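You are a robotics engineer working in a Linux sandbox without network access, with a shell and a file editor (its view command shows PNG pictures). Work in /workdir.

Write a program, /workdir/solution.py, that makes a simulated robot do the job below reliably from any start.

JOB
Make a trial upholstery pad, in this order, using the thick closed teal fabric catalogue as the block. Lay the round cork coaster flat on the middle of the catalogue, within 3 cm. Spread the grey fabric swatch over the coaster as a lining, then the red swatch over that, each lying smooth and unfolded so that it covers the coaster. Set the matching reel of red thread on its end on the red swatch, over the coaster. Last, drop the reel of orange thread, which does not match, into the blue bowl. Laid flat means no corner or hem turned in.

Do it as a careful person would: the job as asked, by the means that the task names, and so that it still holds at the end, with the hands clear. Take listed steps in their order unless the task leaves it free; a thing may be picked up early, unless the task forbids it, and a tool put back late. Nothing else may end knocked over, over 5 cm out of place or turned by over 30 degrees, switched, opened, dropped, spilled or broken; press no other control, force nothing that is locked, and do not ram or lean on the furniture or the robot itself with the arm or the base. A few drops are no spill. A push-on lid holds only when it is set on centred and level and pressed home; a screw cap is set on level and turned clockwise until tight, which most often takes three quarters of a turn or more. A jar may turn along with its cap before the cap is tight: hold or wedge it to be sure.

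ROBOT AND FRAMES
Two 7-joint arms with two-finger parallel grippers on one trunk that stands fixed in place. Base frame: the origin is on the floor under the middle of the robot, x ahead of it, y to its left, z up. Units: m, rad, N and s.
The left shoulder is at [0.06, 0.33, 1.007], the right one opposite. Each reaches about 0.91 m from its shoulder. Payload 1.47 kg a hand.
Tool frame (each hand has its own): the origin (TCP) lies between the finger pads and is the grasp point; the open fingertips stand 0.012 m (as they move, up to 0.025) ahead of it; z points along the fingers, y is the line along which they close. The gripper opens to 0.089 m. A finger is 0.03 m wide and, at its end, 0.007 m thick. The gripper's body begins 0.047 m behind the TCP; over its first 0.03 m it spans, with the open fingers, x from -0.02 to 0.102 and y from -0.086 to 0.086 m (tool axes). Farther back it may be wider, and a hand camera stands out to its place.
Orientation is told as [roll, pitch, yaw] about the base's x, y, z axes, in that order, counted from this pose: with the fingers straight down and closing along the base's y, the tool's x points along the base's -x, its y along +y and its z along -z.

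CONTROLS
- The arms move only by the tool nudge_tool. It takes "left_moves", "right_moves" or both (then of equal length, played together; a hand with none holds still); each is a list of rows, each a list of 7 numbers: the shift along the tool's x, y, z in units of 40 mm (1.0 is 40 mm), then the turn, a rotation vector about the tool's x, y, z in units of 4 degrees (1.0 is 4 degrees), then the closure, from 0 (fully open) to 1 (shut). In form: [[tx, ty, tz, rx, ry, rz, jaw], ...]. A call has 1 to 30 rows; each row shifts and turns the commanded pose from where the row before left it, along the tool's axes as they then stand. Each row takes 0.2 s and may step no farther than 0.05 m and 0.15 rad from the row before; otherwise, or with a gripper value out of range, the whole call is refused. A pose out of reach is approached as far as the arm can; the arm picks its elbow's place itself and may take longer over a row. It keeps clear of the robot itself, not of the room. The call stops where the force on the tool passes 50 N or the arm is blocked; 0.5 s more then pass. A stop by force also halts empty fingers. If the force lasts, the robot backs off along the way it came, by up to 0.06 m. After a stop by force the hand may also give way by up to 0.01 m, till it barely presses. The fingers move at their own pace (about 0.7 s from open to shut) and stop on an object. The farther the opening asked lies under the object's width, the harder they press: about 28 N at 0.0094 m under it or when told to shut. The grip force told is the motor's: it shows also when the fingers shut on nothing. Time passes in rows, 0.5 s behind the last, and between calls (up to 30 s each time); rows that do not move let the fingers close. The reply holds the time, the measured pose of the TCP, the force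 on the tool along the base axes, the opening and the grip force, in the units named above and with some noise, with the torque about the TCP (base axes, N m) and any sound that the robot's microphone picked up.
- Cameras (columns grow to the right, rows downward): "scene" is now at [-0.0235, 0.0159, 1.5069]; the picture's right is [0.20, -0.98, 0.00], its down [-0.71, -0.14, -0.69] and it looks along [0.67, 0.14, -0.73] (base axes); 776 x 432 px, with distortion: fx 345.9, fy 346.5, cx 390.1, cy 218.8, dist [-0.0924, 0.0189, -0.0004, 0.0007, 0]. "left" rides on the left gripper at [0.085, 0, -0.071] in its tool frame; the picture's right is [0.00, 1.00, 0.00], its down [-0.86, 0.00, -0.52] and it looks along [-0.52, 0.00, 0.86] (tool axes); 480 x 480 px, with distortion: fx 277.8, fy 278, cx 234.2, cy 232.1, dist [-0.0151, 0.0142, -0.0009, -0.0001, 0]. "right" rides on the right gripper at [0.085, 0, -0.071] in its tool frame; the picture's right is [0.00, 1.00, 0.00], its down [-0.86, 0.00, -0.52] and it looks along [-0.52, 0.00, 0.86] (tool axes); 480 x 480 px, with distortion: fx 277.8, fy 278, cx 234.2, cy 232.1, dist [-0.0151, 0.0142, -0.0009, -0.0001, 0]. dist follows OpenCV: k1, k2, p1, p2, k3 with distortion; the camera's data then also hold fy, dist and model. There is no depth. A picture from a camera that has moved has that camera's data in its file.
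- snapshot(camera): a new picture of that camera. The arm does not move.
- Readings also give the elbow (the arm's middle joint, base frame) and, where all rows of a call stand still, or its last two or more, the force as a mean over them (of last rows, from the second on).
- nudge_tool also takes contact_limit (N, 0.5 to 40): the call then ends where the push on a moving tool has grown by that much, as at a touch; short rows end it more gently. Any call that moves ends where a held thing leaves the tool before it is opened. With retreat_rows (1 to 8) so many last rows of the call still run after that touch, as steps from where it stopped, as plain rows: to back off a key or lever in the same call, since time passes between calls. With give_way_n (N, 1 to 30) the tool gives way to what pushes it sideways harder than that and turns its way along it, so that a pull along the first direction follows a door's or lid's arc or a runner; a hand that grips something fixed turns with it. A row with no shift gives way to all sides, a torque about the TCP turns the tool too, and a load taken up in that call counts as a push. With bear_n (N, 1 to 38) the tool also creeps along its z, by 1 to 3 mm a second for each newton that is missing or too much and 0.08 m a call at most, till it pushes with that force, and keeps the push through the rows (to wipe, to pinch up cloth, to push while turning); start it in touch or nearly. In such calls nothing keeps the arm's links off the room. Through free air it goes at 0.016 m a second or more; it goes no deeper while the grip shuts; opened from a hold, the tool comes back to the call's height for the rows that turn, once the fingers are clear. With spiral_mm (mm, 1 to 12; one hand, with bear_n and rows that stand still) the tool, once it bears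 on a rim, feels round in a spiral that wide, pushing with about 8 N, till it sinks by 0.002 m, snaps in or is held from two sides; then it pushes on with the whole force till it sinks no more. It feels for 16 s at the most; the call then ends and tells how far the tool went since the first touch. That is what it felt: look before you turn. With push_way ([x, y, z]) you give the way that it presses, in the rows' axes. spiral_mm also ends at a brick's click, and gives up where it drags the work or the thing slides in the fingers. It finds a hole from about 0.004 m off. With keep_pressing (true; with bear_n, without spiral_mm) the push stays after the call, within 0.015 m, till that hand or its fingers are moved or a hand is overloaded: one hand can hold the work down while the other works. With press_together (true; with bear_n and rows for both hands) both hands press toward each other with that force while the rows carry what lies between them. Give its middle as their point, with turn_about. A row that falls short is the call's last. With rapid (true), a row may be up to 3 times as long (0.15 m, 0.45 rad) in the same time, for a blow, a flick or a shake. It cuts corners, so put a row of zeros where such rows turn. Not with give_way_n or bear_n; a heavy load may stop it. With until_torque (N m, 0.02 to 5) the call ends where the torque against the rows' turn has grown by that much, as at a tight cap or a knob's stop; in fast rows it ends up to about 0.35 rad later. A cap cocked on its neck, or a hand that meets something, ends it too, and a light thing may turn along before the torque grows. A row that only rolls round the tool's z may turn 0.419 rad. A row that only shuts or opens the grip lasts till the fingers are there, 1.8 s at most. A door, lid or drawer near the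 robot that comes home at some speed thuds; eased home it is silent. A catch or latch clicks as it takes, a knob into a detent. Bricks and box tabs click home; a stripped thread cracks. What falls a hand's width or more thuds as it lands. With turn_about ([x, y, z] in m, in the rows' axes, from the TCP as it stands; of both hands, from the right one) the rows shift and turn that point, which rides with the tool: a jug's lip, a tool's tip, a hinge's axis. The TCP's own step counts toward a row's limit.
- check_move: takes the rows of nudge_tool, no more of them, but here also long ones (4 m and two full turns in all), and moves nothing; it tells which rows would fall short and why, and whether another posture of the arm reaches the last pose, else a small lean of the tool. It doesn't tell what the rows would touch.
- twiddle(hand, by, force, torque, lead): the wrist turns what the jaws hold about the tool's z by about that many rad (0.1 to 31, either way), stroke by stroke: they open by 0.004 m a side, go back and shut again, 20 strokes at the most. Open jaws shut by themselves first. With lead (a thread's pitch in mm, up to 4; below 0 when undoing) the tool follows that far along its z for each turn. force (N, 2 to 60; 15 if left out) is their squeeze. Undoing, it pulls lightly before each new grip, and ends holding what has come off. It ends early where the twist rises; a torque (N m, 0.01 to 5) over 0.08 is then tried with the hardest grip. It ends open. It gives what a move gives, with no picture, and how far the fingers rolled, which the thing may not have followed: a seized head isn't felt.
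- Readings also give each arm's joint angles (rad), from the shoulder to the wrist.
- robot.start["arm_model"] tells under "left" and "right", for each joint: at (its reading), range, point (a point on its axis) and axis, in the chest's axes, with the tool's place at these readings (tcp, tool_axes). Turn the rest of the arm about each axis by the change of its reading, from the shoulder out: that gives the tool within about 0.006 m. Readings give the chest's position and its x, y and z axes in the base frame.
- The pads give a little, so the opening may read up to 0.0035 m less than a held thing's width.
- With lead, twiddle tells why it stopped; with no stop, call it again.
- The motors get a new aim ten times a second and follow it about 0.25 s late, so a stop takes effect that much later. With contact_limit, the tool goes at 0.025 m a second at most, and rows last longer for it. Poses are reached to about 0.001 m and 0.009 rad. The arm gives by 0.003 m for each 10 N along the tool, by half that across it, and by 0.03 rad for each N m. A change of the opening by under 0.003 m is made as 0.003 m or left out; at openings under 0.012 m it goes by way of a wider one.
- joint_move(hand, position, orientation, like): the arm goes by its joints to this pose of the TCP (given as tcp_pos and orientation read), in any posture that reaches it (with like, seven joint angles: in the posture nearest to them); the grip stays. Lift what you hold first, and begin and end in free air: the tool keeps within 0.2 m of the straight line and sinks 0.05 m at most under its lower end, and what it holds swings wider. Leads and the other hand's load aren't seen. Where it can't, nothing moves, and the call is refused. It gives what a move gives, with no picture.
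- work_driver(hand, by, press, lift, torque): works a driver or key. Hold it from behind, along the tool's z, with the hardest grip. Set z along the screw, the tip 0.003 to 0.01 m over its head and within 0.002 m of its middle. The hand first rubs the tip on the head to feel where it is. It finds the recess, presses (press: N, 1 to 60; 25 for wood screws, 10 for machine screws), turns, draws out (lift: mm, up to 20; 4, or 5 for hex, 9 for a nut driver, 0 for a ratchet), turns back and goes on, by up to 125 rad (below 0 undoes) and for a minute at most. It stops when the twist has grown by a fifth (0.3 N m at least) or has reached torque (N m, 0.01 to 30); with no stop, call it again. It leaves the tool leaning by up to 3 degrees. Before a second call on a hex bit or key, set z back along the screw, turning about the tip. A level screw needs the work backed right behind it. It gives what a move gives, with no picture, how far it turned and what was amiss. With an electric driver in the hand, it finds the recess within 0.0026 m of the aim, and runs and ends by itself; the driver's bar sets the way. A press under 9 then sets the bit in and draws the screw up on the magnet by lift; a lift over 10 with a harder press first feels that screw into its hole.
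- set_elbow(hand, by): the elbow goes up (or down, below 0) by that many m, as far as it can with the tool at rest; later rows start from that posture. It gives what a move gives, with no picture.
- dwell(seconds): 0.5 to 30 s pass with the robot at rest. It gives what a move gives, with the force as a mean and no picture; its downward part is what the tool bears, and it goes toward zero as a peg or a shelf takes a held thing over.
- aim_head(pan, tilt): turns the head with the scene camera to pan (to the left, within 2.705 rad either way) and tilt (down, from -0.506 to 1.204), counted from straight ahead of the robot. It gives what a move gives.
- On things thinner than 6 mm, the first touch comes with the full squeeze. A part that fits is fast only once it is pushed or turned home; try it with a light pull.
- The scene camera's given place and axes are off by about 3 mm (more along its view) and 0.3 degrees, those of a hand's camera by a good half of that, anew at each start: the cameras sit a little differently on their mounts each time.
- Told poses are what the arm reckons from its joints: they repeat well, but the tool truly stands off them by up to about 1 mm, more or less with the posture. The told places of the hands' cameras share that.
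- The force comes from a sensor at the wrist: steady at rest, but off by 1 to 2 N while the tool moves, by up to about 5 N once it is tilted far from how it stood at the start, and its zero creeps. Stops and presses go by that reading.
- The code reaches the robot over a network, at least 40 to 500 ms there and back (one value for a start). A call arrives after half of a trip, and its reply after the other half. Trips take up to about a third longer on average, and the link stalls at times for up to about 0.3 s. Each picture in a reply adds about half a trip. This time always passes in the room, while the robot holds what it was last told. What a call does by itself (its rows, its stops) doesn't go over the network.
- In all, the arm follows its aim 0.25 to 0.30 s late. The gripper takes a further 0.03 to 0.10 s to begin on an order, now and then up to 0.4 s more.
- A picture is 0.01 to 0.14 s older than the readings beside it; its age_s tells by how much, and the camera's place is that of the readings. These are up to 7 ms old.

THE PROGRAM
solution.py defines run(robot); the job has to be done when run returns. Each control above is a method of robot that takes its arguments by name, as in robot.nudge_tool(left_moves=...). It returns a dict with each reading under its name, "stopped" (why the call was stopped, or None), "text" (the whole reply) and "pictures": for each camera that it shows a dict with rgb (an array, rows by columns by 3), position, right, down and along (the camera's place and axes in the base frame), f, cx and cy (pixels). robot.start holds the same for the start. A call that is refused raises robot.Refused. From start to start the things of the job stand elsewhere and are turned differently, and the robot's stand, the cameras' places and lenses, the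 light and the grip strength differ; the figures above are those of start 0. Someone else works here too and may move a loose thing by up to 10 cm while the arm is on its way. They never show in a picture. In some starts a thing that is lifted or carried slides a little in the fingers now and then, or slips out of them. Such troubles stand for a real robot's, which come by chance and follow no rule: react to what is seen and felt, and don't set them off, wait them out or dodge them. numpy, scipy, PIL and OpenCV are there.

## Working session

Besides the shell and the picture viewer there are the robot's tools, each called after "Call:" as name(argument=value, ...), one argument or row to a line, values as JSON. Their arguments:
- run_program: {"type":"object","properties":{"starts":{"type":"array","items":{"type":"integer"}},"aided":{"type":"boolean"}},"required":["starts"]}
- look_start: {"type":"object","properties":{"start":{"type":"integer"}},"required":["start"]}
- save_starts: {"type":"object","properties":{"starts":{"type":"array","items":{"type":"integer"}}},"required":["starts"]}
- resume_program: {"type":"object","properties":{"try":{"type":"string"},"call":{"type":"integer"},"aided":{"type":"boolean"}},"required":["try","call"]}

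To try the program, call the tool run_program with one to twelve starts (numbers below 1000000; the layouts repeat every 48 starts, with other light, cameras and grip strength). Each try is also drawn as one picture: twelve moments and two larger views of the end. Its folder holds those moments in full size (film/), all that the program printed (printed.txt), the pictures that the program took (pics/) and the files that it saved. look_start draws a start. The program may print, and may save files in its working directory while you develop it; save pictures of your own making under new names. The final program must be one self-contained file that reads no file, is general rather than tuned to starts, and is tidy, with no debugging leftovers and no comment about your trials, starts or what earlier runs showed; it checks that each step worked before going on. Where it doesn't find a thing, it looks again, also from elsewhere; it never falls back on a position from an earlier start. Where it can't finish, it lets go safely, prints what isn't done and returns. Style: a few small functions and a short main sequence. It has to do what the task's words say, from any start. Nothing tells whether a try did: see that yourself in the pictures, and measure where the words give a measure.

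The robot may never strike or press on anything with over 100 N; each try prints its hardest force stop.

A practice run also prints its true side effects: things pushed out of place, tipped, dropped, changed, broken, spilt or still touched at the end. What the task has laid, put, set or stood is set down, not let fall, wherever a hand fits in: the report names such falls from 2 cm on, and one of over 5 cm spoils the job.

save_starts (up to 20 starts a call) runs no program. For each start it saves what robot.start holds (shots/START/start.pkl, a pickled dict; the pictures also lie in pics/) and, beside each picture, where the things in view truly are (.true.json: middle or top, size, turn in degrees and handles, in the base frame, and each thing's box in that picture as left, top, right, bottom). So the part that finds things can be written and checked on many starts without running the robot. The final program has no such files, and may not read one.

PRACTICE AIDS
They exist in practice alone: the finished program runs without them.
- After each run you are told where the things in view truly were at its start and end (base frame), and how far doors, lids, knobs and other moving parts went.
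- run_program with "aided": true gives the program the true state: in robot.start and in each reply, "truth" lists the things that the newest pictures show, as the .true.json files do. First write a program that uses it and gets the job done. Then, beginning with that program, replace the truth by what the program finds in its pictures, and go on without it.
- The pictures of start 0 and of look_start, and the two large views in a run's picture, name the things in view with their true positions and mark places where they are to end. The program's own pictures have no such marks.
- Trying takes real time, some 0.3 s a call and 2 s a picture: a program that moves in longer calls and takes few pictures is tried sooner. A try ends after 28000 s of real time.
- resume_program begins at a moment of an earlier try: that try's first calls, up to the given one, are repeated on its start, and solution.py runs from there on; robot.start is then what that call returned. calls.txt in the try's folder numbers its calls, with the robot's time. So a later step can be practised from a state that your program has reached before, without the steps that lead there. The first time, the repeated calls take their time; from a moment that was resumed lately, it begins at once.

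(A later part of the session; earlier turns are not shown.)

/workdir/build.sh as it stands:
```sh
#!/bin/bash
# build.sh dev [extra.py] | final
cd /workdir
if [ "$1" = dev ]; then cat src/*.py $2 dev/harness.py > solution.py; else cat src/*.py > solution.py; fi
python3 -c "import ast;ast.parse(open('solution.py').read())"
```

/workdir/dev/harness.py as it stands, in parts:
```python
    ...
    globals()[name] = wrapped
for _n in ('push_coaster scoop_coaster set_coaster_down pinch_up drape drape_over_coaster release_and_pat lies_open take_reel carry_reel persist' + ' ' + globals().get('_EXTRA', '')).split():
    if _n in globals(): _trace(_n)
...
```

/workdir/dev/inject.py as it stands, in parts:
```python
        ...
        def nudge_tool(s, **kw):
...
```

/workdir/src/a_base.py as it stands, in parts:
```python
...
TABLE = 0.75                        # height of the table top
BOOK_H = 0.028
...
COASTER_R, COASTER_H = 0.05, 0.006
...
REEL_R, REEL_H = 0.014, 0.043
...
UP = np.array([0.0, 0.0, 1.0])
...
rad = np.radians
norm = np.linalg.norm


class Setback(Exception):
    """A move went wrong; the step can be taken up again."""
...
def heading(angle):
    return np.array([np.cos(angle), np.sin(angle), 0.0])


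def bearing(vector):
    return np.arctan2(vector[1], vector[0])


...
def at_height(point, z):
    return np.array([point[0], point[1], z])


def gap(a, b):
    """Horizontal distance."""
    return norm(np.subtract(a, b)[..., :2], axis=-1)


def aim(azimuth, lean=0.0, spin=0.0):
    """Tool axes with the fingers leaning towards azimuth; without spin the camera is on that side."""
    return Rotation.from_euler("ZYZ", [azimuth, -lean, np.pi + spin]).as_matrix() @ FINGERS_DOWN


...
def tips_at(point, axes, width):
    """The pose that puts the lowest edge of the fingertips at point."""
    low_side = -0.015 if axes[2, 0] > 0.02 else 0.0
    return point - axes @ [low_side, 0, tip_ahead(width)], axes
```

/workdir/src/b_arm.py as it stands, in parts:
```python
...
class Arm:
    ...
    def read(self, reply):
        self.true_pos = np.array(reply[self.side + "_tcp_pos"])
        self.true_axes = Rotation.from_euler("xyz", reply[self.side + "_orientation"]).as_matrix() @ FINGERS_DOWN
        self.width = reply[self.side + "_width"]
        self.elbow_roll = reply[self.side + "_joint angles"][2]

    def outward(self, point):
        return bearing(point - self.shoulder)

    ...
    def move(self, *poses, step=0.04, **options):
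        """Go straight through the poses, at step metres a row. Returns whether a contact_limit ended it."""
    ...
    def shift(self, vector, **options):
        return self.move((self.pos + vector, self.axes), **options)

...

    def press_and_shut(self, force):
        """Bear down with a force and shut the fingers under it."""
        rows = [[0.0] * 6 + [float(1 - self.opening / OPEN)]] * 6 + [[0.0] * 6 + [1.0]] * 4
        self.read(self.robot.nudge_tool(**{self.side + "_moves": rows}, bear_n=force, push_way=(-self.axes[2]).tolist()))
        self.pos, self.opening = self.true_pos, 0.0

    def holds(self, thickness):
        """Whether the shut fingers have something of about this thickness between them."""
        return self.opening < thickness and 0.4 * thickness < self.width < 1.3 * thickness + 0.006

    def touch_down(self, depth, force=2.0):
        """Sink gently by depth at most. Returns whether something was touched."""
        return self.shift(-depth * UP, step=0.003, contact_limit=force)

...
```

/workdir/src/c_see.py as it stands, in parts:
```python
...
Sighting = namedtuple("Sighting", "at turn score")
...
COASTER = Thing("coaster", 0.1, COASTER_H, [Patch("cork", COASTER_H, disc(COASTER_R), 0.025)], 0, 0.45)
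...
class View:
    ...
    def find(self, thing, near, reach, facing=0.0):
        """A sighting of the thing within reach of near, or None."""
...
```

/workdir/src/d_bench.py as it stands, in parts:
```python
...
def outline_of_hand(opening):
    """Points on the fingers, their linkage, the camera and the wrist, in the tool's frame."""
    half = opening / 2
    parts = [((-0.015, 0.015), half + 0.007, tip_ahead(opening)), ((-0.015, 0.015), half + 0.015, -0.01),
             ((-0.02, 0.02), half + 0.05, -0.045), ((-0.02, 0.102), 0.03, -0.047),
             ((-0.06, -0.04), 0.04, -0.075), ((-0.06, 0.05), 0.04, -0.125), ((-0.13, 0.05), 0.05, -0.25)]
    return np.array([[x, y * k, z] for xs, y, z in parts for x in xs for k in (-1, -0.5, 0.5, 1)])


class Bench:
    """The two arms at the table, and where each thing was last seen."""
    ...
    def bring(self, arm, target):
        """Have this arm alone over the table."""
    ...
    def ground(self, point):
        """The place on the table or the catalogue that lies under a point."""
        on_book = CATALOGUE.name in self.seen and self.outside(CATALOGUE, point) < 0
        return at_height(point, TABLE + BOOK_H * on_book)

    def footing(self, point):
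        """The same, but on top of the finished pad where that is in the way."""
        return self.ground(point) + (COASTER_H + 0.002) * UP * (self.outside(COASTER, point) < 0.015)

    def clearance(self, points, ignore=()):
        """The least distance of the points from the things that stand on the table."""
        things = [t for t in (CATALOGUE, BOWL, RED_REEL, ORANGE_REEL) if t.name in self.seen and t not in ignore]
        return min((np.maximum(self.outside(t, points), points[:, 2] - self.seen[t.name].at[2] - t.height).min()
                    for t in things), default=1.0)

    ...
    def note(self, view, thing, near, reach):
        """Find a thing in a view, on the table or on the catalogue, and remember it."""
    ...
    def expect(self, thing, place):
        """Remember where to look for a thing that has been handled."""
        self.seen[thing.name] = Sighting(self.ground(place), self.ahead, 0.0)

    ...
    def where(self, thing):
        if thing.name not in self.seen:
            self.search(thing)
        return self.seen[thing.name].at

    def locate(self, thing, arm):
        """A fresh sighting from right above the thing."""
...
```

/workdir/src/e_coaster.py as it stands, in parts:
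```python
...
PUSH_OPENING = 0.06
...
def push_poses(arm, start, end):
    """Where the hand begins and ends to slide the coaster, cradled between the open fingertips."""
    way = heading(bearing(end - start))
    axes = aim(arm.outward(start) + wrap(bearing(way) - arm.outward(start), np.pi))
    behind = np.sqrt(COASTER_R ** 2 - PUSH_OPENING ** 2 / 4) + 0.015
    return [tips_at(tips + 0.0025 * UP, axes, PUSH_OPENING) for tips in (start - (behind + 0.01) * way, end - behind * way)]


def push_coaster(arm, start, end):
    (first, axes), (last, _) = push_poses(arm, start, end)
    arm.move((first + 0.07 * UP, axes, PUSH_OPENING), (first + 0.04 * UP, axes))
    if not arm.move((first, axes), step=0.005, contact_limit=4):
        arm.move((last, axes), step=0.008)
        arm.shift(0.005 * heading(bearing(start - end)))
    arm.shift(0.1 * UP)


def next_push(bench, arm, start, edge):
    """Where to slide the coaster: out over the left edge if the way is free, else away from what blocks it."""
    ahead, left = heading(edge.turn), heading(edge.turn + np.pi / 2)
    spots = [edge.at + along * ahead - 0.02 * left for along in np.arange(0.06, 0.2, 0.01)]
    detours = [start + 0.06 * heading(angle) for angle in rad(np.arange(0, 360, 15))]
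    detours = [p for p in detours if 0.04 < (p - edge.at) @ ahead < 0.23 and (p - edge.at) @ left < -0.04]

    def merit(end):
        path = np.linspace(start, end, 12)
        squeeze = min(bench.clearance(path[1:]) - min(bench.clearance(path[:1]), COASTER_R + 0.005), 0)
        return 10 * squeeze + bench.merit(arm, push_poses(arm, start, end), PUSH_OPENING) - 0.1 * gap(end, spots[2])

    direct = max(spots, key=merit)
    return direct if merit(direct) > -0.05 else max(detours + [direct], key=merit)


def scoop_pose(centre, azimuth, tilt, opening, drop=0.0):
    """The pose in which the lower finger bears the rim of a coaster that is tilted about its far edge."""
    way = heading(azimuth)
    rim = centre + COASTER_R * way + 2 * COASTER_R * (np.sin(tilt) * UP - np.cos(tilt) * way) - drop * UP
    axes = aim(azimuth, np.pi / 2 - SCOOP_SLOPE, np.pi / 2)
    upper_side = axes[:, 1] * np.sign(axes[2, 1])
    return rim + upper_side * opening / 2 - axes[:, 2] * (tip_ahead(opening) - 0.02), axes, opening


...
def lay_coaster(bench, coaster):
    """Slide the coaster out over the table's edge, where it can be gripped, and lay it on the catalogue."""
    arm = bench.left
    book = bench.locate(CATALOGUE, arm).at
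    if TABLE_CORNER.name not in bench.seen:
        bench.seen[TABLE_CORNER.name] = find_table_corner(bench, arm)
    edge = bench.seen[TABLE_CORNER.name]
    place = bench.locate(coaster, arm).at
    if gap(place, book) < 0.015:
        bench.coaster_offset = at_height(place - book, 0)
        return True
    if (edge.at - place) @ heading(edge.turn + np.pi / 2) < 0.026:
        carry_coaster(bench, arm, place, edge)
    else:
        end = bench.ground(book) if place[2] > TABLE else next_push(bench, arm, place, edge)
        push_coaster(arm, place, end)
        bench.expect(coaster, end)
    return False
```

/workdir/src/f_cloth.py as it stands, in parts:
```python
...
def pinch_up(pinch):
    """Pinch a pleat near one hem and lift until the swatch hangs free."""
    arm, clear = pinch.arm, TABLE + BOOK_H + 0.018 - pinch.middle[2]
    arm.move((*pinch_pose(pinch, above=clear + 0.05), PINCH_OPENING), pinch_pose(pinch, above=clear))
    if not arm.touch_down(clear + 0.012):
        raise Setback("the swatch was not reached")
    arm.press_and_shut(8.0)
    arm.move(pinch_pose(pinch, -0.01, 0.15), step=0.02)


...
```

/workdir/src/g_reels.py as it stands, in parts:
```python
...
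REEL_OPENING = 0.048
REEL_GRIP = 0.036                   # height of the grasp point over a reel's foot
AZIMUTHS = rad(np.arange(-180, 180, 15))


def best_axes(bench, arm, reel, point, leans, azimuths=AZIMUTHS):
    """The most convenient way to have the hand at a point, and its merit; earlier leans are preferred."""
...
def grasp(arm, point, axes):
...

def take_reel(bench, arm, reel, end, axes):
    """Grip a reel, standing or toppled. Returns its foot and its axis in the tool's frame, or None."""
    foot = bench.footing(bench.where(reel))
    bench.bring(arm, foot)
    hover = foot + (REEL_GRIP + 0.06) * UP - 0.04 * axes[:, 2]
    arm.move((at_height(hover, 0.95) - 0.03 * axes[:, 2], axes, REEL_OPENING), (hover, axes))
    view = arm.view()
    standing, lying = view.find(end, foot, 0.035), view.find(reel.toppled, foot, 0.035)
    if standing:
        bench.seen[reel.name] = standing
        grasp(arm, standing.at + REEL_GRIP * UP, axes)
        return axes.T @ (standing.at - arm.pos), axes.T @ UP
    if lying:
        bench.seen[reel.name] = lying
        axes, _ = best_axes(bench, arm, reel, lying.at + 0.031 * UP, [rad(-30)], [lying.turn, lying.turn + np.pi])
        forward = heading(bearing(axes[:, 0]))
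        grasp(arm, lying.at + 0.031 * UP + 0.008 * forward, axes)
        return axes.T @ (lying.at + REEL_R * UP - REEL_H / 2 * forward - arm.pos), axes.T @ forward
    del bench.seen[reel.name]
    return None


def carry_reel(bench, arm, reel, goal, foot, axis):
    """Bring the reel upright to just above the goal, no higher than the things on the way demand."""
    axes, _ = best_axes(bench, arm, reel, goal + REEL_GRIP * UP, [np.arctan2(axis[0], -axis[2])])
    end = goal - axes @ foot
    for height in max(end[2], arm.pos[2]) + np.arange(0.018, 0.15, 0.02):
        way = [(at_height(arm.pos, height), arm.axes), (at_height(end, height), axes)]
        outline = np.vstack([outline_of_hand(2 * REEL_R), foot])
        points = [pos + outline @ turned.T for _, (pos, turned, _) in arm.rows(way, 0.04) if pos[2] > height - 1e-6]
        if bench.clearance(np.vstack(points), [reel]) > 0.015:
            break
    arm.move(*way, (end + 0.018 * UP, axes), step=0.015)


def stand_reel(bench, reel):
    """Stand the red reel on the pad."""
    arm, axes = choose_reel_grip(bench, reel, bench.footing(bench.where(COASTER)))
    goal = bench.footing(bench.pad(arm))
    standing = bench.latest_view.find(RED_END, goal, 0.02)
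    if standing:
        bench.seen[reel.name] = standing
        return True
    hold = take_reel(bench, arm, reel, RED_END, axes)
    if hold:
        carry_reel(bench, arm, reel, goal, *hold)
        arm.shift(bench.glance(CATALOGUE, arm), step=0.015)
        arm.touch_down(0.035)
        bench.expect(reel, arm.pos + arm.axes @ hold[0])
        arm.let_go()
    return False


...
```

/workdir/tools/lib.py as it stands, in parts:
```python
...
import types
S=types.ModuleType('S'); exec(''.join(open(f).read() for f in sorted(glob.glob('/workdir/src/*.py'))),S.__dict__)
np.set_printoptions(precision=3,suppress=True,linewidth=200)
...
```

```bash
cd /workdir && cat > tools/ed.py <<'E'
def sub(path, old, new, count=1):
    s=open(path).read(); assert old in s, (path, old); open(path,'w').write(s.replace(old,new,count))
def between(path, a, b=None):
    s=open(path).read(); i=s.index(a); return s[i:s.index(b,i) if b else None]
A,ARM,SEE,B,C,F,G,M=['/workdir/src/'+n+'.py' for n in 'a_base b_arm c_see d_bench e_coaster f_cloth g_reels h_main'.split()]
H='/workdir/dev/harness.py'
E
python3 - <<'E'
import sys; sys.path.insert(0,'tools')
from ed import *
sub(G,between(G,'def take_reel','def carry_reel'),'''def take_toppled_reel(bench, arm, reel, lying):
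    """Grip a lying reel from so far aslant that a quarter turn of the hand will stand it up."""
    centre = lying.at + REEL_R * UP
    axes, _ = best_axes(bench, arm, reel, centre + 0.017 * UP, rad([50, -30]), [lying.turn, lying.turn + np.pi])
    upper_end = -np.sign(axes[2, 0]) * heading(bearing(axes[:, 0]))
    arm.move((arm.pos + 0.03 * UP, arm.axes), (centre + 0.12 * UP, axes))
    grasp(arm, centre + 0.017 * UP + 0.012 * upper_end, axes)
    return axes.T @ (centre - REEL_H / 2 * upper_end - arm.pos), axes.T @ upper_end


def take_reel(bench, arm, reel, end, axes):
    """Grip a reel, aiming by its upper end. Returns its foot and its axis in the tool's frame, or None."""
    foot = bench.footing(bench.where(reel))
    bench.bring(arm, foot)
    hover = foot + (REEL_GRIP + 0.06) * UP - 0.04 * axes[:, 2]
    arm.move((at_height(hover, 0.95) - 0.03 * axes[:, 2], axes, REEL_OPENING), (hover, axes))
    view = arm.view()
    standing = view.find(end, foot, 0.035)
    if standing:
        bench.seen[reel.name] = standing
        grasp(arm, standing.at + REEL_GRIP * UP, axes)
        return axes.T @ (standing.at - arm.pos), axes.T @ UP
    del bench.seen[reel.name]
    lying = bench.note(view, reel.toppled, foot, 0.1)
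    return lying and take_toppled_reel(bench, arm, reel, lying)


''')
sub(B,'for x in xs for k in','for x in np.linspace(*xs, 5) for k in')
E
./build.sh dev
```

```text
(no output)
```

Call:
run_program(
  starts=[20],
  aided=true,
)

```text
start 20: the program ran to its end; ended at 236 s after 124 calls; force stops 0; side effects: none; picture: runs/021_start20/film.png
truly, at the start (base frame, m): coaster middle [0.648, 0.324, 0.753], turned 96.0 degrees; fabric catalogue middle [0.536, 0.103, 0.764], turned 91.0 degrees; fabric swatch middle [0.796, 0.089, 0.751], its own corners [[0.729, 0.153, 0.751], [0.733, 0.024, 0.751], [0.862, 0.026, 0.751], [0.858, 0.155, 0.751]], 100% lying open; coaster top [0.648, 0.324, 0.756], turned 96.0 degrees; fabric swatch middle [0.796, -0.071, 0.751], its own corners [[0.734, -0.003, 0.752], [0.728, -0.132, 0.751], [0.857, -0.139, 0.751], [0.863, -0.01, 0.751]], 100% lying open; thread spool middle [0.541, -0.263, 0.771], turned -71.0 degrees; thread spool middle [0.7, -0.251, 0.771], turned -23.0 degrees; slop bowl middle [0.523, -0.559, 0.793], turned -40.0 degrees; fabric catalogue cover middle [0.532, 0.103, 0.776], turned to -0.0 degrees (shut 0.0, open 178.0)
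truly, at the end (base frame, m): coaster middle [0.563, 0.266, 0.753], turned 97.0 degrees; fabric catalogue middle [0.536, 0.103, 0.764], turned 91.0 degrees; fabric swatch middle [0.796, 0.089, 0.751], its own corners [[0.729, 0.153, 0.751], [0.733, 0.024, 0.751], [0.862, 0.026, 0.751], [0.858, 0.155, 0.751]], 100% lying open; coaster top [0.563, 0.266, 0.756], turned 97.0 degrees; fabric swatch middle [0.796, -0.071, 0.751], its own corners [[0.734, -0.003, 0.752], [0.728, -0.132, 0.751], [0.857, -0.139, 0.751], [0.863, -0.01, 0.751]], 100% lying open; thread spool middle [0.541, -0.263, 0.771], turned -71.0 degrees; thread spool middle [0.7, -0.251, 0.771], turned -23.0 degrees; slop bowl middle [0.523, -0.559, 0.793], turned -40.0 degrees
truly, parts that move: fabric catalogue cover turns from 0 (shut) to 178 (open) degrees: -0 at the start, -0 to -0 on the way, -0 at the end; sewing drawer slides from 0 (shut) to 320 (open) mm: 0 at the start, 0 to 0 on the way, 0 at the end; sticky lint roll turns from 0 (shut) to 360 (open) degrees: -0 at the start, -0 to -0 on the way, -0 at the end
Stopped: the coaster does not come to its place. Not done: lay the coaster on the catalogue; spread the grey swatch; spread the red swatch; stand the red reel on the pad; drop the orange reel into the bowl.
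```

```bash
cd /workdir && sed -n '/persist coaster/,$p' runs/021_start20/log.txt | cut -c1-170 | head -42; grep -v '  nudge\|  joint' runs/020_start20/log.txt | cut -c1-140 | sed -n 8,60p
```

```text
[  4    9.1] >> persist coaster
[  5   14.3]   joint l [0.404 0.168 1.08 ] w 0.0888 F [ 0.   0.3 -0.1] q [ 0.4 -0.5  0.   2.2  0.   1.2  0. ] el 1.29  
[  6   15.8]   nudge l [0.459 0.144 1.002] w 0.0888 F [0.3 0.4 0.7] q [ 0.4 -0.4  0.   2.4  0.   0.7 -0. ] el 1.3  
[  7   15.8] SEE catalogue 0.82 ok [0.535 0.103 0.75 ] -89 err [-1. -0.] centre=[0.536, 0.103, 0.764] tilt=0
[  8   19.1]   nudge l [0.464 0.425 1.076] w 0.0888 F [-0.1  0.6  0.4] q [ 0.  -0.5 -0.2  2.3 -0.1  1.   0.1] el 1.29  
[  9   19.1] SEE table corner 0.96 ok [0.443 0.521 0.75 ] -0 
[ 10   21.7]   nudge l [0.464 0.448 0.956] w 0.0888 F [0.1 0.7 0.5] q [-0.  -0.4 -0.3  2.5 -0.2  0.6  0.1] el 1.3  
[ 11   21.7] SEE table corner 0.92 ok [0.441 0.52  0.75 ] -0 
[ 12   24.4]   nudge l [0.553 0.322 0.917] w 0.0888 F [0.1 0.6 1. ] q [ 0.2 -0.1 -0.2  2.4 -0.   0.4  0. ] el 1.3  
[ 13   24.4] SEE coaster 0.90 ok [0.646 0.322 0.75 ] -3 err [-2. -2.] centre=[0.648, 0.324, 0.753] tilt=0
[ 13   24.4] >> push_coaster 
[ 14   27.9]   nudge l [0.683 0.269 0.814] w 0.0605 F [ 0.1  0.2 -0.4] q [ 0.2  0.7 -0.1  1.5  0.1  0.9 -0.9] el 1.2  
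[ 15   30.8]   nudge l [0.683 0.27  0.777] w 0.0605 F [-0.3  0.   0.5] q [ 0.2  0.8 -0.1  1.5  0.1  0.9 -0.9] el 1.19 {'contact_limit': 4} 
[ 16   32.3]   nudge l [0.682 0.27  0.876] w 0.0605 F [ 0.1  0.1 -0.6] q [ 0.2  0.6 -0.1  1.5  0.1  1.1 -0.9] el 1.22  
[ 17   34.9]   nudge l [0.452 0.142 1.001] w 0.0605 F [-0.2  0.7  0. ] q [ 0.3 -0.4  0.1  2.4  0.1  0.7 -0. ] el 1.3  
[ 18   34.9] SEE catalogue 0.82 ok [0.535 0.103 0.75 ] -89 err [-1. -0.] centre=[0.536, 0.103, 0.764] tilt=0
[ 19   38.5]   nudge l [0.449 0.473 0.922] w 0.0605 F [0.  0.5 0.5] q [-0.2 -0.3 -0.2  2.6 -0.1  0.5  0.1] el 1.3  
[ 20   38.5] SEE coaster 0.21 NO [0.565 0.33  0.75 ] -3 err [-34.  56.] centre=[0.599, 0.274, 0.753] tilt=0
[ 21   41.0]   nudge l [0.416 0.46  1.079] w 0.0605 F [0.3 0.6 0.1] q [-0.1 -0.5 -0.2  2.2 -0.1  1.2  0.1] el 1.29  
[ 22   43.4]   joint l [0.21 0.68 1.08] w 0.0605 F [0.  0.3 0. ] q [-1.2 -0.5 -0.   2.2  0.   1.2 -0. ] el 1.29  
[ 24   44.8] SEE coaster 0.71 ok [0.605 0.276 0.75 ] -3 err [6. 2.] centre=[0.599, 0.274, 0.753] tilt=0
[ 25   48.4]   joint l [0.439 0.292 1.08 ] w 0.0605 F [-0.1  0.5  0.1] q [ 0.1 -0.5  0.   2.2  0.   1.2 -0. ] el 1.29  
[ 26   50.2]   nudge l [0.518 0.285 0.919] w 0.0605 F [-0.2  0.7  0.8] q [ 0.1 -0.2  0.   2.5  0.   0.4  0. ] el 1.3  
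[ 27   50.2] SEE coaster 0.88 ok [0.597 0.272 0.75 ] -3 err [-2. -2.] centre=[0.599, 0.274, 0.753] tilt=0
[ 27   50.2] >> push_coaster 
[ 28   53.7]   nudge l [0.662 0.273 0.814] w 0.0605 F [-0.1  0.3  0.1] q [ 0.1  0.6  0.   1.6 -0.   0.9  0.1] el 1.21  
[ 29   56.5]   nudge l [0.662 0.273 0.775] w 0.0605 F [0.  0.2 0. ] q [ 0.1  0.7  0.   1.6 -0.   0.8  0.1] el 1.2 {'contact_limit': 4} 
[ 30   59.2]   nudge l [0.592 0.272 0.776] w 0.0607 F [1.1 0.2 2.3] q [ 0.1  0.5  0.   2.  -0.   0.7  0.1] el 1.24  
[ 31   60.3]   nudge l [0.597 0.273 0.775] w 0.0605 F [ 0.2  0.3 -0.1] q [ 0.1  0.5  0.   2.  -0.   0.7  0.1] el 1.24  
[ 32   62.6]   nudge l [0.597 0.273 0.873] w 0.0605 F [0.  0.1 0.1] q [ 0.1  0.3  0.   1.9 -0.   0.9  0.1] el 1.27  
[ 33   65.4]   nudge l [0.453 0.142 1.003] w 0.0605 F [-0.2  0.5  0.7] q [ 0.3 -0.4  0.2  2.4  0.1  0.7 -0.1] el 1.3  
[ 34   65.4] SEE catalogue 0.82 ok [0.535 0.103 0.75 ] -89 err [-1. -0.] centre=[0.536, 0.103, 0.764] tilt=0
[ 35   68.1]   nudge l [0.463 0.281 0.923] w 0.0605 F [0.  0.2 0.9] q [ 0.1 -0.3  0.   2.6  0.   0.6 -0. ] el 1.3  
[ 36   68.1] SEE coaster 0.87 ok [0.538 0.272 0.75 ] -3 err [-1. -1.] centre=[0.539, 0.273, 0.753] tilt=0
[ 36   68.1] >> push_coaster 
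[ 37   70.6]   nudge l [0.474 0.273 0.814] w 0.0605 F [ 0.   0.3 -0.1] q [ 0.1  0.1  0.1  2.4 -0.   0.6  0.1] el 1.29  
[ 38   73.3]   nudge l [0.474 0.273 0.774] w 0.0605 F [-0.1  0.3  0.2] q [ 0.1  0.2  0.1  2.4 -0.   0.5  0.2] el 1.28 {'contact_limit': 4} 
[ 39   76.8]   nudge l [0.543 0.272 0.775] w 0.0605 F [0.  0.3 0. ] q [ 0.1  0.4  0.1  2.2 -0.   0.6  0.1] el 1.26  
[ 40   77.9]   nudge l [0.538 0.272 0.775] w 0.0605 F [ 0.1  0.5 -0.1] q [ 0.1  0.4  0.1  2.2 -0.   0.6  0.1] el 1.26  
[ 41   79.4]   nudge l [0.537 0.273 0.874] w 0.0605 F [ 0.   0.3 -0.4] q [ 0.1  0.2  0.1  2.1 -0.   0.8  0.1] el 1.29  
[ 42   82.3]   nudge l [0.452 0.142 1.003] w 0.0605 F [0.  0.7 0.6] q [ 0.2 -0.4  0.2  2.4  0.1  0.7 -0.1] el 1.3  
[ 43   82.3] SEE catalogue 0.82 ok [0.535 0.103 0.75 ] -89 err [-1. -0.] centre=[0.536, 0.103, 0.764] tilt=0
[  4    9.1] >> persist coaster
[  7   15.5] SEE catalogue 0.82 ok [0.535 0.103 0.75 ] -89 err [-1. -0.] centre=[0.536, 0.103, 0.764] tilt=0
[  9   19.4] SEE table corner 0.96 ok [0.441 0.521 0.75 ] -0 
[ 11   22.0] SEE table corner 0.92 ok [0.441 0.521 0.75 ] -0 
[ 13   25.4] SEE coaster 0.89 ok [0.646 0.322 0.75 ] -3 err [-2. -2.] centre=[0.648, 0.324, 0.753] tilt=0
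[ 13   25.4] >> push_coaster 
[ 20   44.6] SEE catalogue 0.81 ok [0.535 0.103 0.75 ] -89 err [-1. -0.] centre=[0.536, 0.103, 0.764] tilt=0
[ 22   48.2] SEE coaster 0.89 ok [0.521 0.499 0.75 ] -3 err [-1. -1.] centre=[0.522, 0.5, 0.753] tilt=0
[ 22   48.2] >> scoop_coaster 
[ 28   68.0] << scoop_coaster True
[ 30   74.5] SEE catalogue 0.52 ok [0.535 0.099 0.75 ] -88 err [-1. -4.] centre=[0.536, 0.103, 0.764] tilt=0
[ 31   76.3] >> set_coaster_down 
[ 40   93.4] SEE catalogue 0.81 ok [0.535 0.103 0.75 ] -89 err [-1. -0.] centre=[0.536, 0.103, 0.764] tilt=0
[ 42   95.4] SEE coaster 0.92 ok [0.537 0.104 0.778] -3 err [-1. -0.] centre=[0.538, 0.104, 0.781] tilt=0
[ 42   95.4] >> persist grey swatch
[ 44   97.3] SEE catalogue 0.81 ok [0.535 0.103 0.75 ] -89 err [-1. -0.] centre=[0.536, 0.103, 0.764] tilt=0
[ 46  100.2] SEE grey swatch 0.95 ok [0.795 0.089 0.75 ] 2 err [-1. -0.] centre=[0.796, 0.089, 0.751] lies_open=1.0 top_z=0.752
[ 46  100.2] >> lies_open 
[ 46  100.2] << lies_open True
[ 46  100.2] >> pinch_up 
[ 50  113.4] >> drape_over_coaster 
[ 52  117.1] SEE catalogue 0.70 ok [0.534 0.104 0.75 ] -89 err [-2.  1.] centre=[0.536, 0.103, 0.764] tilt=0
[ 52  117.1] >> drape 
[ 55  123.9] SEE grey swatch 0.28 NO [0.482 0.124 0.778] 222 err [-314.   46.] centre=[0.796, 0.078, 0.751] lies_open=1.0 top_z=0.752
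[ 56  128.8] << drape_over_coaster False
[ 56  128.8] >> drape 
[ 58  137.6] >> release_and_pat 
[ 66  150.9] SEE catalogue 0.82 ok [0.535 0.103 0.75 ] -89 err [-1. -0.] centre=[0.536, 0.103, 0.764] tilt=0
[ 68  153.7] SEE grey swatch 0.94 ok [0.795 0.078 0.75 ] -0 err [-1. -0.] centre=[0.796, 0.078, 0.751] lies_open=1.0 top_z=0.752
[ 68  153.7] >> lies_open 
[ 68  153.7] << lies_open True
[ 68  153.7] >> pinch_up 
[ 72  170.9] >> drape_over_coaster 
[ 74  174.7] SEE catalogue 0.61 ok [0.534 0.103 0.75 ] -89 err [-2. -0.] centre=[0.536, 0.103, 0.764] tilt=0
[ 74  174.7] >> drape 
[ 77  181.6] SEE grey swatch 0.68 ok [0.537 0.106 0.778] 269 err [1. 0.] centre=[0.536, 0.106, 0.786] lies_open=0.92 top_z=0.8
[ 77  181.6] << drape_over_coaster True
[ 77  181.6] >> release_and_pat 
[ 87  200.8] SEE catalogue 0.81 ok [0.535 0.103 0.75 ] -89 err [-1. -0.] centre=[0.536, 0.103, 0.764] tilt=0
[ 89  202.8] SEE grey swatch 0.75 ok [0.537 0.1   0.778] -1 err [ 1. -0.] centre=[0.536, 0.1, 0.783] lies_open=1.0 top_z=0.789
[ 89  202.8] >> lies_open 
[ 89  202.8] << lies_open True
[ 89  202.8] >> persist red swatch
[ 94  213.4] SEE catalogue 0.80 ok [0.537 0.104 0.75 ] -89 err [1. 1.] centre=[0.536, 0.103, 0.764] tilt=0
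[ 96  217.3] SEE red swatch 0.80 ok [ 0.797 -0.07   0.75 ] -2 err [1. 1.] centre=[0.796, -0.071, 0.751] lies_open=1.0 top_z=0.752
[ 96  217.3] >> lies_open 
[ 96  217.3] << lies_open True
[ 96  217.3] >> pinch_up 
[100  231.4] >> drape_over_coaster 
[102  235.9] SEE catalogue 0.50 ok [0.535 0.101 0.75 ] -89 err [-1. -2.] centre=[0.536, 0.103, 0.764] tilt=0
[102  235.9] >> drape 
[105  242.8] SEE red swatch 0.61 ok [0.525 0.102 0.778] 93 err [-5.  1.] centre=[0.53, 0.101, 0.787] lies_open=0.95 top_z=0.799
[106  247.8] >> drape 
```

```bash
cd /workdir && grep -l "bear_n" dev/e*.py; cat > dev/x4.py <<'E'

def _experiment(robot):
    """drag the coaster by pressing on its top"""
    bench = Bench(robot); arm = bench.left; bench.parked.add(bench.right)
    bench.seen['catalogue'] = Sighting(np.array([0.536, 0.103, 0.75]), rad(91), 1)
    bench.expect(COASTER, np.array([0.6, 0.274, 0.75]))
    for opening, force, lean, vec, step in [(0.03, 3, 0, [0, 0.1, 0], 0.008), (0.03, 6, 0, [-0.06, 0.05, 0], 0.008), (0.03, 3, 20, [0.06, -0.05, 0], 0.008), (0.0, 2, 20, [-0.06, 0.05, 0], 0.008), (0.04, 4, 20, [0.06, -0.05, 0], 0.015)]:
        c = bench.locate(COASTER, arm).at; vec = np.array(vec)
        pos, axes = tips_at(c + COASTER_H * UP, aim(arm.outward(c), rad(lean)), opening)
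        arm.move((pos + 0.06 * UP, axes, opening), (pos + 0.012 * UP, axes))
        arm.touch_down(0.025)
        p0 = arm.pos
        rows = [r for r, _ in arm.rows([(arm.pos, axes)] * 4 + [(arm.pos + vec, axes)], step)]
        r = robot.nudge_tool(left_moves=rows, bear_n=force, push_way=(-axes[2]).tolist()); arm.read(r); arm.pos = arm.true_pos
        moved = arm.pos - p0
        arm.shift(0.08 * UP); bench.expect(COASTER, c + vec)
        c2 = bench.locate(COASTER, arm).at
        print(opening, force, lean, 'hand', moved, 'coaster', c2 - c, r['left_contact_force'], r['stopped'])
E
./build.sh dev dev/x4.py
```

```text
dev/e3.py
dev/e6.py
dev/e7.py
dev/e8.py
```

Call:
resume_program(
  try="021_start20",
  call=26,
  aided=true,
)

```text
start 20: the program ran to its end; ended at 124 s after 48 calls; force stops 0; side effects: none; picture: runs/022_start20/film.png
truly, at the start (base frame, m): coaster middle [0.648, 0.324, 0.753], turned 96.0 degrees; fabric catalogue middle [0.536, 0.103, 0.764], turned 91.0 degrees; fabric swatch middle [0.796, 0.089, 0.751], its own corners [[0.729, 0.153, 0.751], [0.733, 0.024, 0.751], [0.862, 0.026, 0.751], [0.858, 0.155, 0.751]], 100% lying open; coaster top [0.648, 0.324, 0.756], turned 96.0 degrees; fabric swatch middle [0.796, -0.071, 0.751], its own corners [[0.734, -0.003, 0.752], [0.728, -0.132, 0.751], [0.857, -0.139, 0.751], [0.863, -0.01, 0.751]], 100% lying open; thread spool middle [0.541, -0.263, 0.771], turned -71.0 degrees; thread spool middle [0.7, -0.251, 0.771], turned -23.0 degrees; slop bowl middle [0.523, -0.559, 0.793], turned -40.0 degrees; fabric catalogue cover middle [0.532, 0.103, 0.776], turned to -0.0 degrees (shut 0.0, open 178.0)
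truly, at the end (base frame, m): coaster middle [0.604, 0.312, 0.753], turned 97.0 degrees; fabric catalogue middle [0.536, 0.103, 0.764], turned 91.0 degrees; fabric swatch middle [0.796, 0.089, 0.751], its own corners [[0.729, 0.153, 0.751], [0.733, 0.024, 0.751], [0.862, 0.026, 0.751], [0.858, 0.155, 0.751]], 100% lying open; coaster top [0.604, 0.312, 0.756], turned 97.0 degrees; fabric swatch middle [0.796, -0.071, 0.751], its own corners [[0.734, -0.003, 0.752], [0.728, -0.132, 0.751], [0.857, -0.139, 0.751], [0.863, -0.01, 0.751]], 100% lying open; thread spool middle [0.541, -0.263, 0.771], turned -71.0 degrees; thread spool middle [0.7, -0.251, 0.771], turned -23.0 degrees; slop bowl middle [0.523, -0.559, 0.793], turned -40.0 degrees; fabric catalogue cover middle [0.532, 0.103, 0.776], turned to -0.0 degrees (shut 0.0, open 178.0); fabric swatch middle [0.796, 0.249, 0.751], its own corners [[0.736, 0.32, 0.751], [0.726, 0.19, 0.751], [0.855, 0.179, 0.751], [0.865, 0.308, 0.752]], 100% lying open; fabric swatch middle [0.796, 0.409, 0.751], its own corners [[0.728, 0.472, 0.751], [0.734, 0.342, 0.751], [0.863, 0.347, 0.751], [0.857, 0.476, 0.751]], 100% lying open; sewing drawer middle [0.67, 0.047, 0.637], slid to 0.0 (shut 0.0, open 0.32); sticky lint roll middle [0.913, 0.3, 0.776], turned to -0.0 degrees (shut 0.0, open 360.0); lint roller middle [0.913, 0.353, 0.776], turned -90.0 degrees
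truly, parts that move: fabric catalogue cover turns from 0 (shut) to 178 (open) degrees: -0 at the start, -0 to -0 on the way, -0 at the end; sewing drawer slides from 0 (shut) to 320 (open) mm: 0 at the start, 0 to 0 on the way, 0 at the end; sticky lint roll turns from 0 (shut) to 360 (open) degrees: -0 at the start, -0 to -0 on the way, -0 at the end
0.03 3 0 hand [ 0.     0.1   -0.002] coaster [0.005 0.028 0.   ] [0.0, 0.2, 0.3] None
0.03 6 0 hand [-0.059  0.05  -0.   ] coaster [-0.03   0.026  0.   ] [1.9, -1.7, 6.1] None
0.03 3 20 hand [ 0.059 -0.049 -0.   ] coaster [ 0.021 -0.012  0.   ] [-0.2, 1.0, 1.2] None
0.0 2 20 hand [-0.06   0.05  -0.001] coaster [-0.008  0.009  0.   ] [0.1, 0.9, 0.8] None
0.04 4 20 hand [ 0.06  -0.05  -0.001] coaster [ 0.019 -0.01   0.   ] [-1.6, 1.6, 4.2] None
```

```bash
cd /workdir && python3 - <<'E'
import sys; sys.path.insert(0,'tools')
from ed import *
sub(ARM,between(ARM,'    def press_and_shut','    def holds'),'''    def bear_down(self, force, *poses):
        """Build up a downward push, then keep it while going through the poses."""
        self.move(*[(self.pos, self.axes)] * 6, *poses, step=0.008, bear_n=force, push_way=(-self.axes[2]).tolist())
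        self.pos = self.true_pos

''')
sub(F,'arm.press_and_shut(8.0)','arm.bear_down(8.0, *[(arm.pos, arm.axes, 0.0)] * 4)')
sub(C,between(C,'def next_push','def scoop_pose'),'''def drag_coaster(arm, start, way):
    """Draw the coaster some way along by fingertips on its top, where there is no room behind it."""
    pos, axes = tips_at(at_height(start - 0.01 * way, TABLE + BOOK_H + 0.015), aim(arm.outward(start)), 0.02)
    arm.move((pos + 0.04 * UP, axes, 0.02), (pos, axes))
    if arm.touch_down(BOOK_H + 0.015):
        arm.bear_down(7.0, (arm.pos + 0.075 * way, axes))
    arm.shift(0.1 * UP)


def slide_towards_edge(bench, arm, start, edge):
    """Push the coaster out over the left edge, or else get it clear of what is in the way. Returns its new place."""
    ahead, left = heading(edge.turn), heading(edge.turn + np.pi / 2)
    spots = [edge.at + along * ahead - 0.02 * left for along in np.arange(0.06, 0.2, 0.01)]

    def merit(end):
        squeeze = min(bench.clearance(np.linspace(start, end, 12)) - COASTER_R - 0.003, 0)
        return 10 * squeeze + bench.merit(arm, push_poses(arm, start, end), PUSH_OPENING) - 0.1 * gap(end, spots[2])

    end = max(spots, key=merit)
    if merit(end) > -0.04:
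        push_coaster(arm, start, end)
    else:
        end = max((start + 0.03 * heading(angle) for angle in AZIMUTHS),
                  key=lambda place: bench.clearance(place[None]) - 0.7 * gap(place, spots[2]))
        drag_coaster(arm, start, heading(bearing(end - start)))
    return end


''')
sub(C,between(C,'''    else:
        end = bench.ground(book) if''','    return False'),'''    elif place[2] > TABLE:
        push_coaster(arm, place, bench.ground(book))
        bench.expect(coaster, book)
    else:
        bench.expect(coaster, slide_towards_edge(bench, arm, place, edge))
''')
sub(C,between(C,'''    if not arm.move((first, axes), step=0.005''','\n\ndef drag'),'''    if arm.move((first, axes), step=0.005, contact_limit=4):
        raise Setback("the fingers came down on something")
    arm.move((last, axes), step=0.008)
    arm.shift(0.005 * heading(bearing(start - end)))
    arm.shift(0.1 * UP)
''')
sub(G,'AZIMUTHS = rad(np.arange(-180, 180, 15))\n','')
sub(A,'norm = np.linalg.norm\n','norm = np.linalg.norm\nAZIMUTHS = rad(np.arange(-180, 180, 15))\n')
sub(H,"'push_coaster ","'push_coaster drag_coaster ")
E
cat tools/plancheck.py
```

```text
import sys,time; sys.argv=['x','none']; exec(open('tools/evalsee.py').read())
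import glob; exec(''.join(open(f).read() for f in sorted(glob.glob('src/*.py'))))
class R:
    start={'head pan, tilt':[0.2,0.8],'left_tcp_pos':[0.4,0.2,1.1],'right_tcp_pos':[0.4,-0.2,1.1],'left_orientation':[0,0,0],'right_orientation':[0,0,0],'left_width':0.0888,'right_width':0.0888,'left_joint angles':[0]*7,'right_joint angles':[0]*7}
def az(axes): return round(np.degrees(bearing(axes[:,2]-axes[:,0]*axes[2,2]))), round(np.degrees(np.arcsin(axes[2,0])))
for s in range(48):
    T=tr(s); b=Bench(R); a=bearing(T['n'])
    for k in ('catalogue','coaster','grey swatch','red swatch','bowl'): b.seen[k]=Sighting(T[k],T['yaw'] if k=='catalogue' else a,1)
    b.seen['red reel']=Sighting(T['reels'][0],0,1); b.seen['orange reel']=Sighting(T['reels'][1],0,1)
    edge=Sighting(T['table corner'],a,1); end=next_push(b,b.left,T['coaster'],edge)
    line=f"{s} push {np.round([(end-edge.at)@T['n'],(end-edge.at)@heading(a+np.pi/2)],2)} m{b.merit(b.left,push_poses(b.left,T['coaster'],end),0.06):.3f} sl {b.left.slack(*scoop_pose(end,a-rad(80),0,0.05)):.2f} {b.left.slack(*scoop_pose(b.ground(T['catalogue']),a-rad(55),rad(38),0.0)):.2f}"
    for k in ('grey swatch','red swatch'):
        t,l=choose_pinches(b,b.seen[k],b.seen['catalogue'],b.arms)
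        line+=f" |{t.arm.side[0]}{t.side:+d} {np.degrees(wrap(t.azimuth)):.0f} {np.degrees(wrap(l.azimuth)):.0f} {t.arm.slack(*pinch_pose(t,T[k],-0.01,0.15)):.2f} {l.arm.slack(*pinch_pose(l,b.ground(T['catalogue']),*DRAPE[0])):.2f}"
    g=b.ground(T['catalogue'])+0.042*UP
    arm,t,l=choose_reel_grip(b,RED_REEL,g,True); line+=f" |{arm.side[0]} {az(t)}{az(l)} {b.merit(arm,[(T['reels'][0]+0.036*UP,t),(g,l)],0.06,[RED_REEL]):.3f}"
    g=T['bowl']+0.135*UP
    arm,t,l=choose_reel_grip(b,ORANGE_REEL,g,False); line+=f" |{arm.side[0]} {az(t)}{az(l)} {b.merit(arm,[(T['reels'][1]+0.036*UP,t),(g,l)],0.06,[ORANGE_REEL]):.3f}"
    print(line)
```

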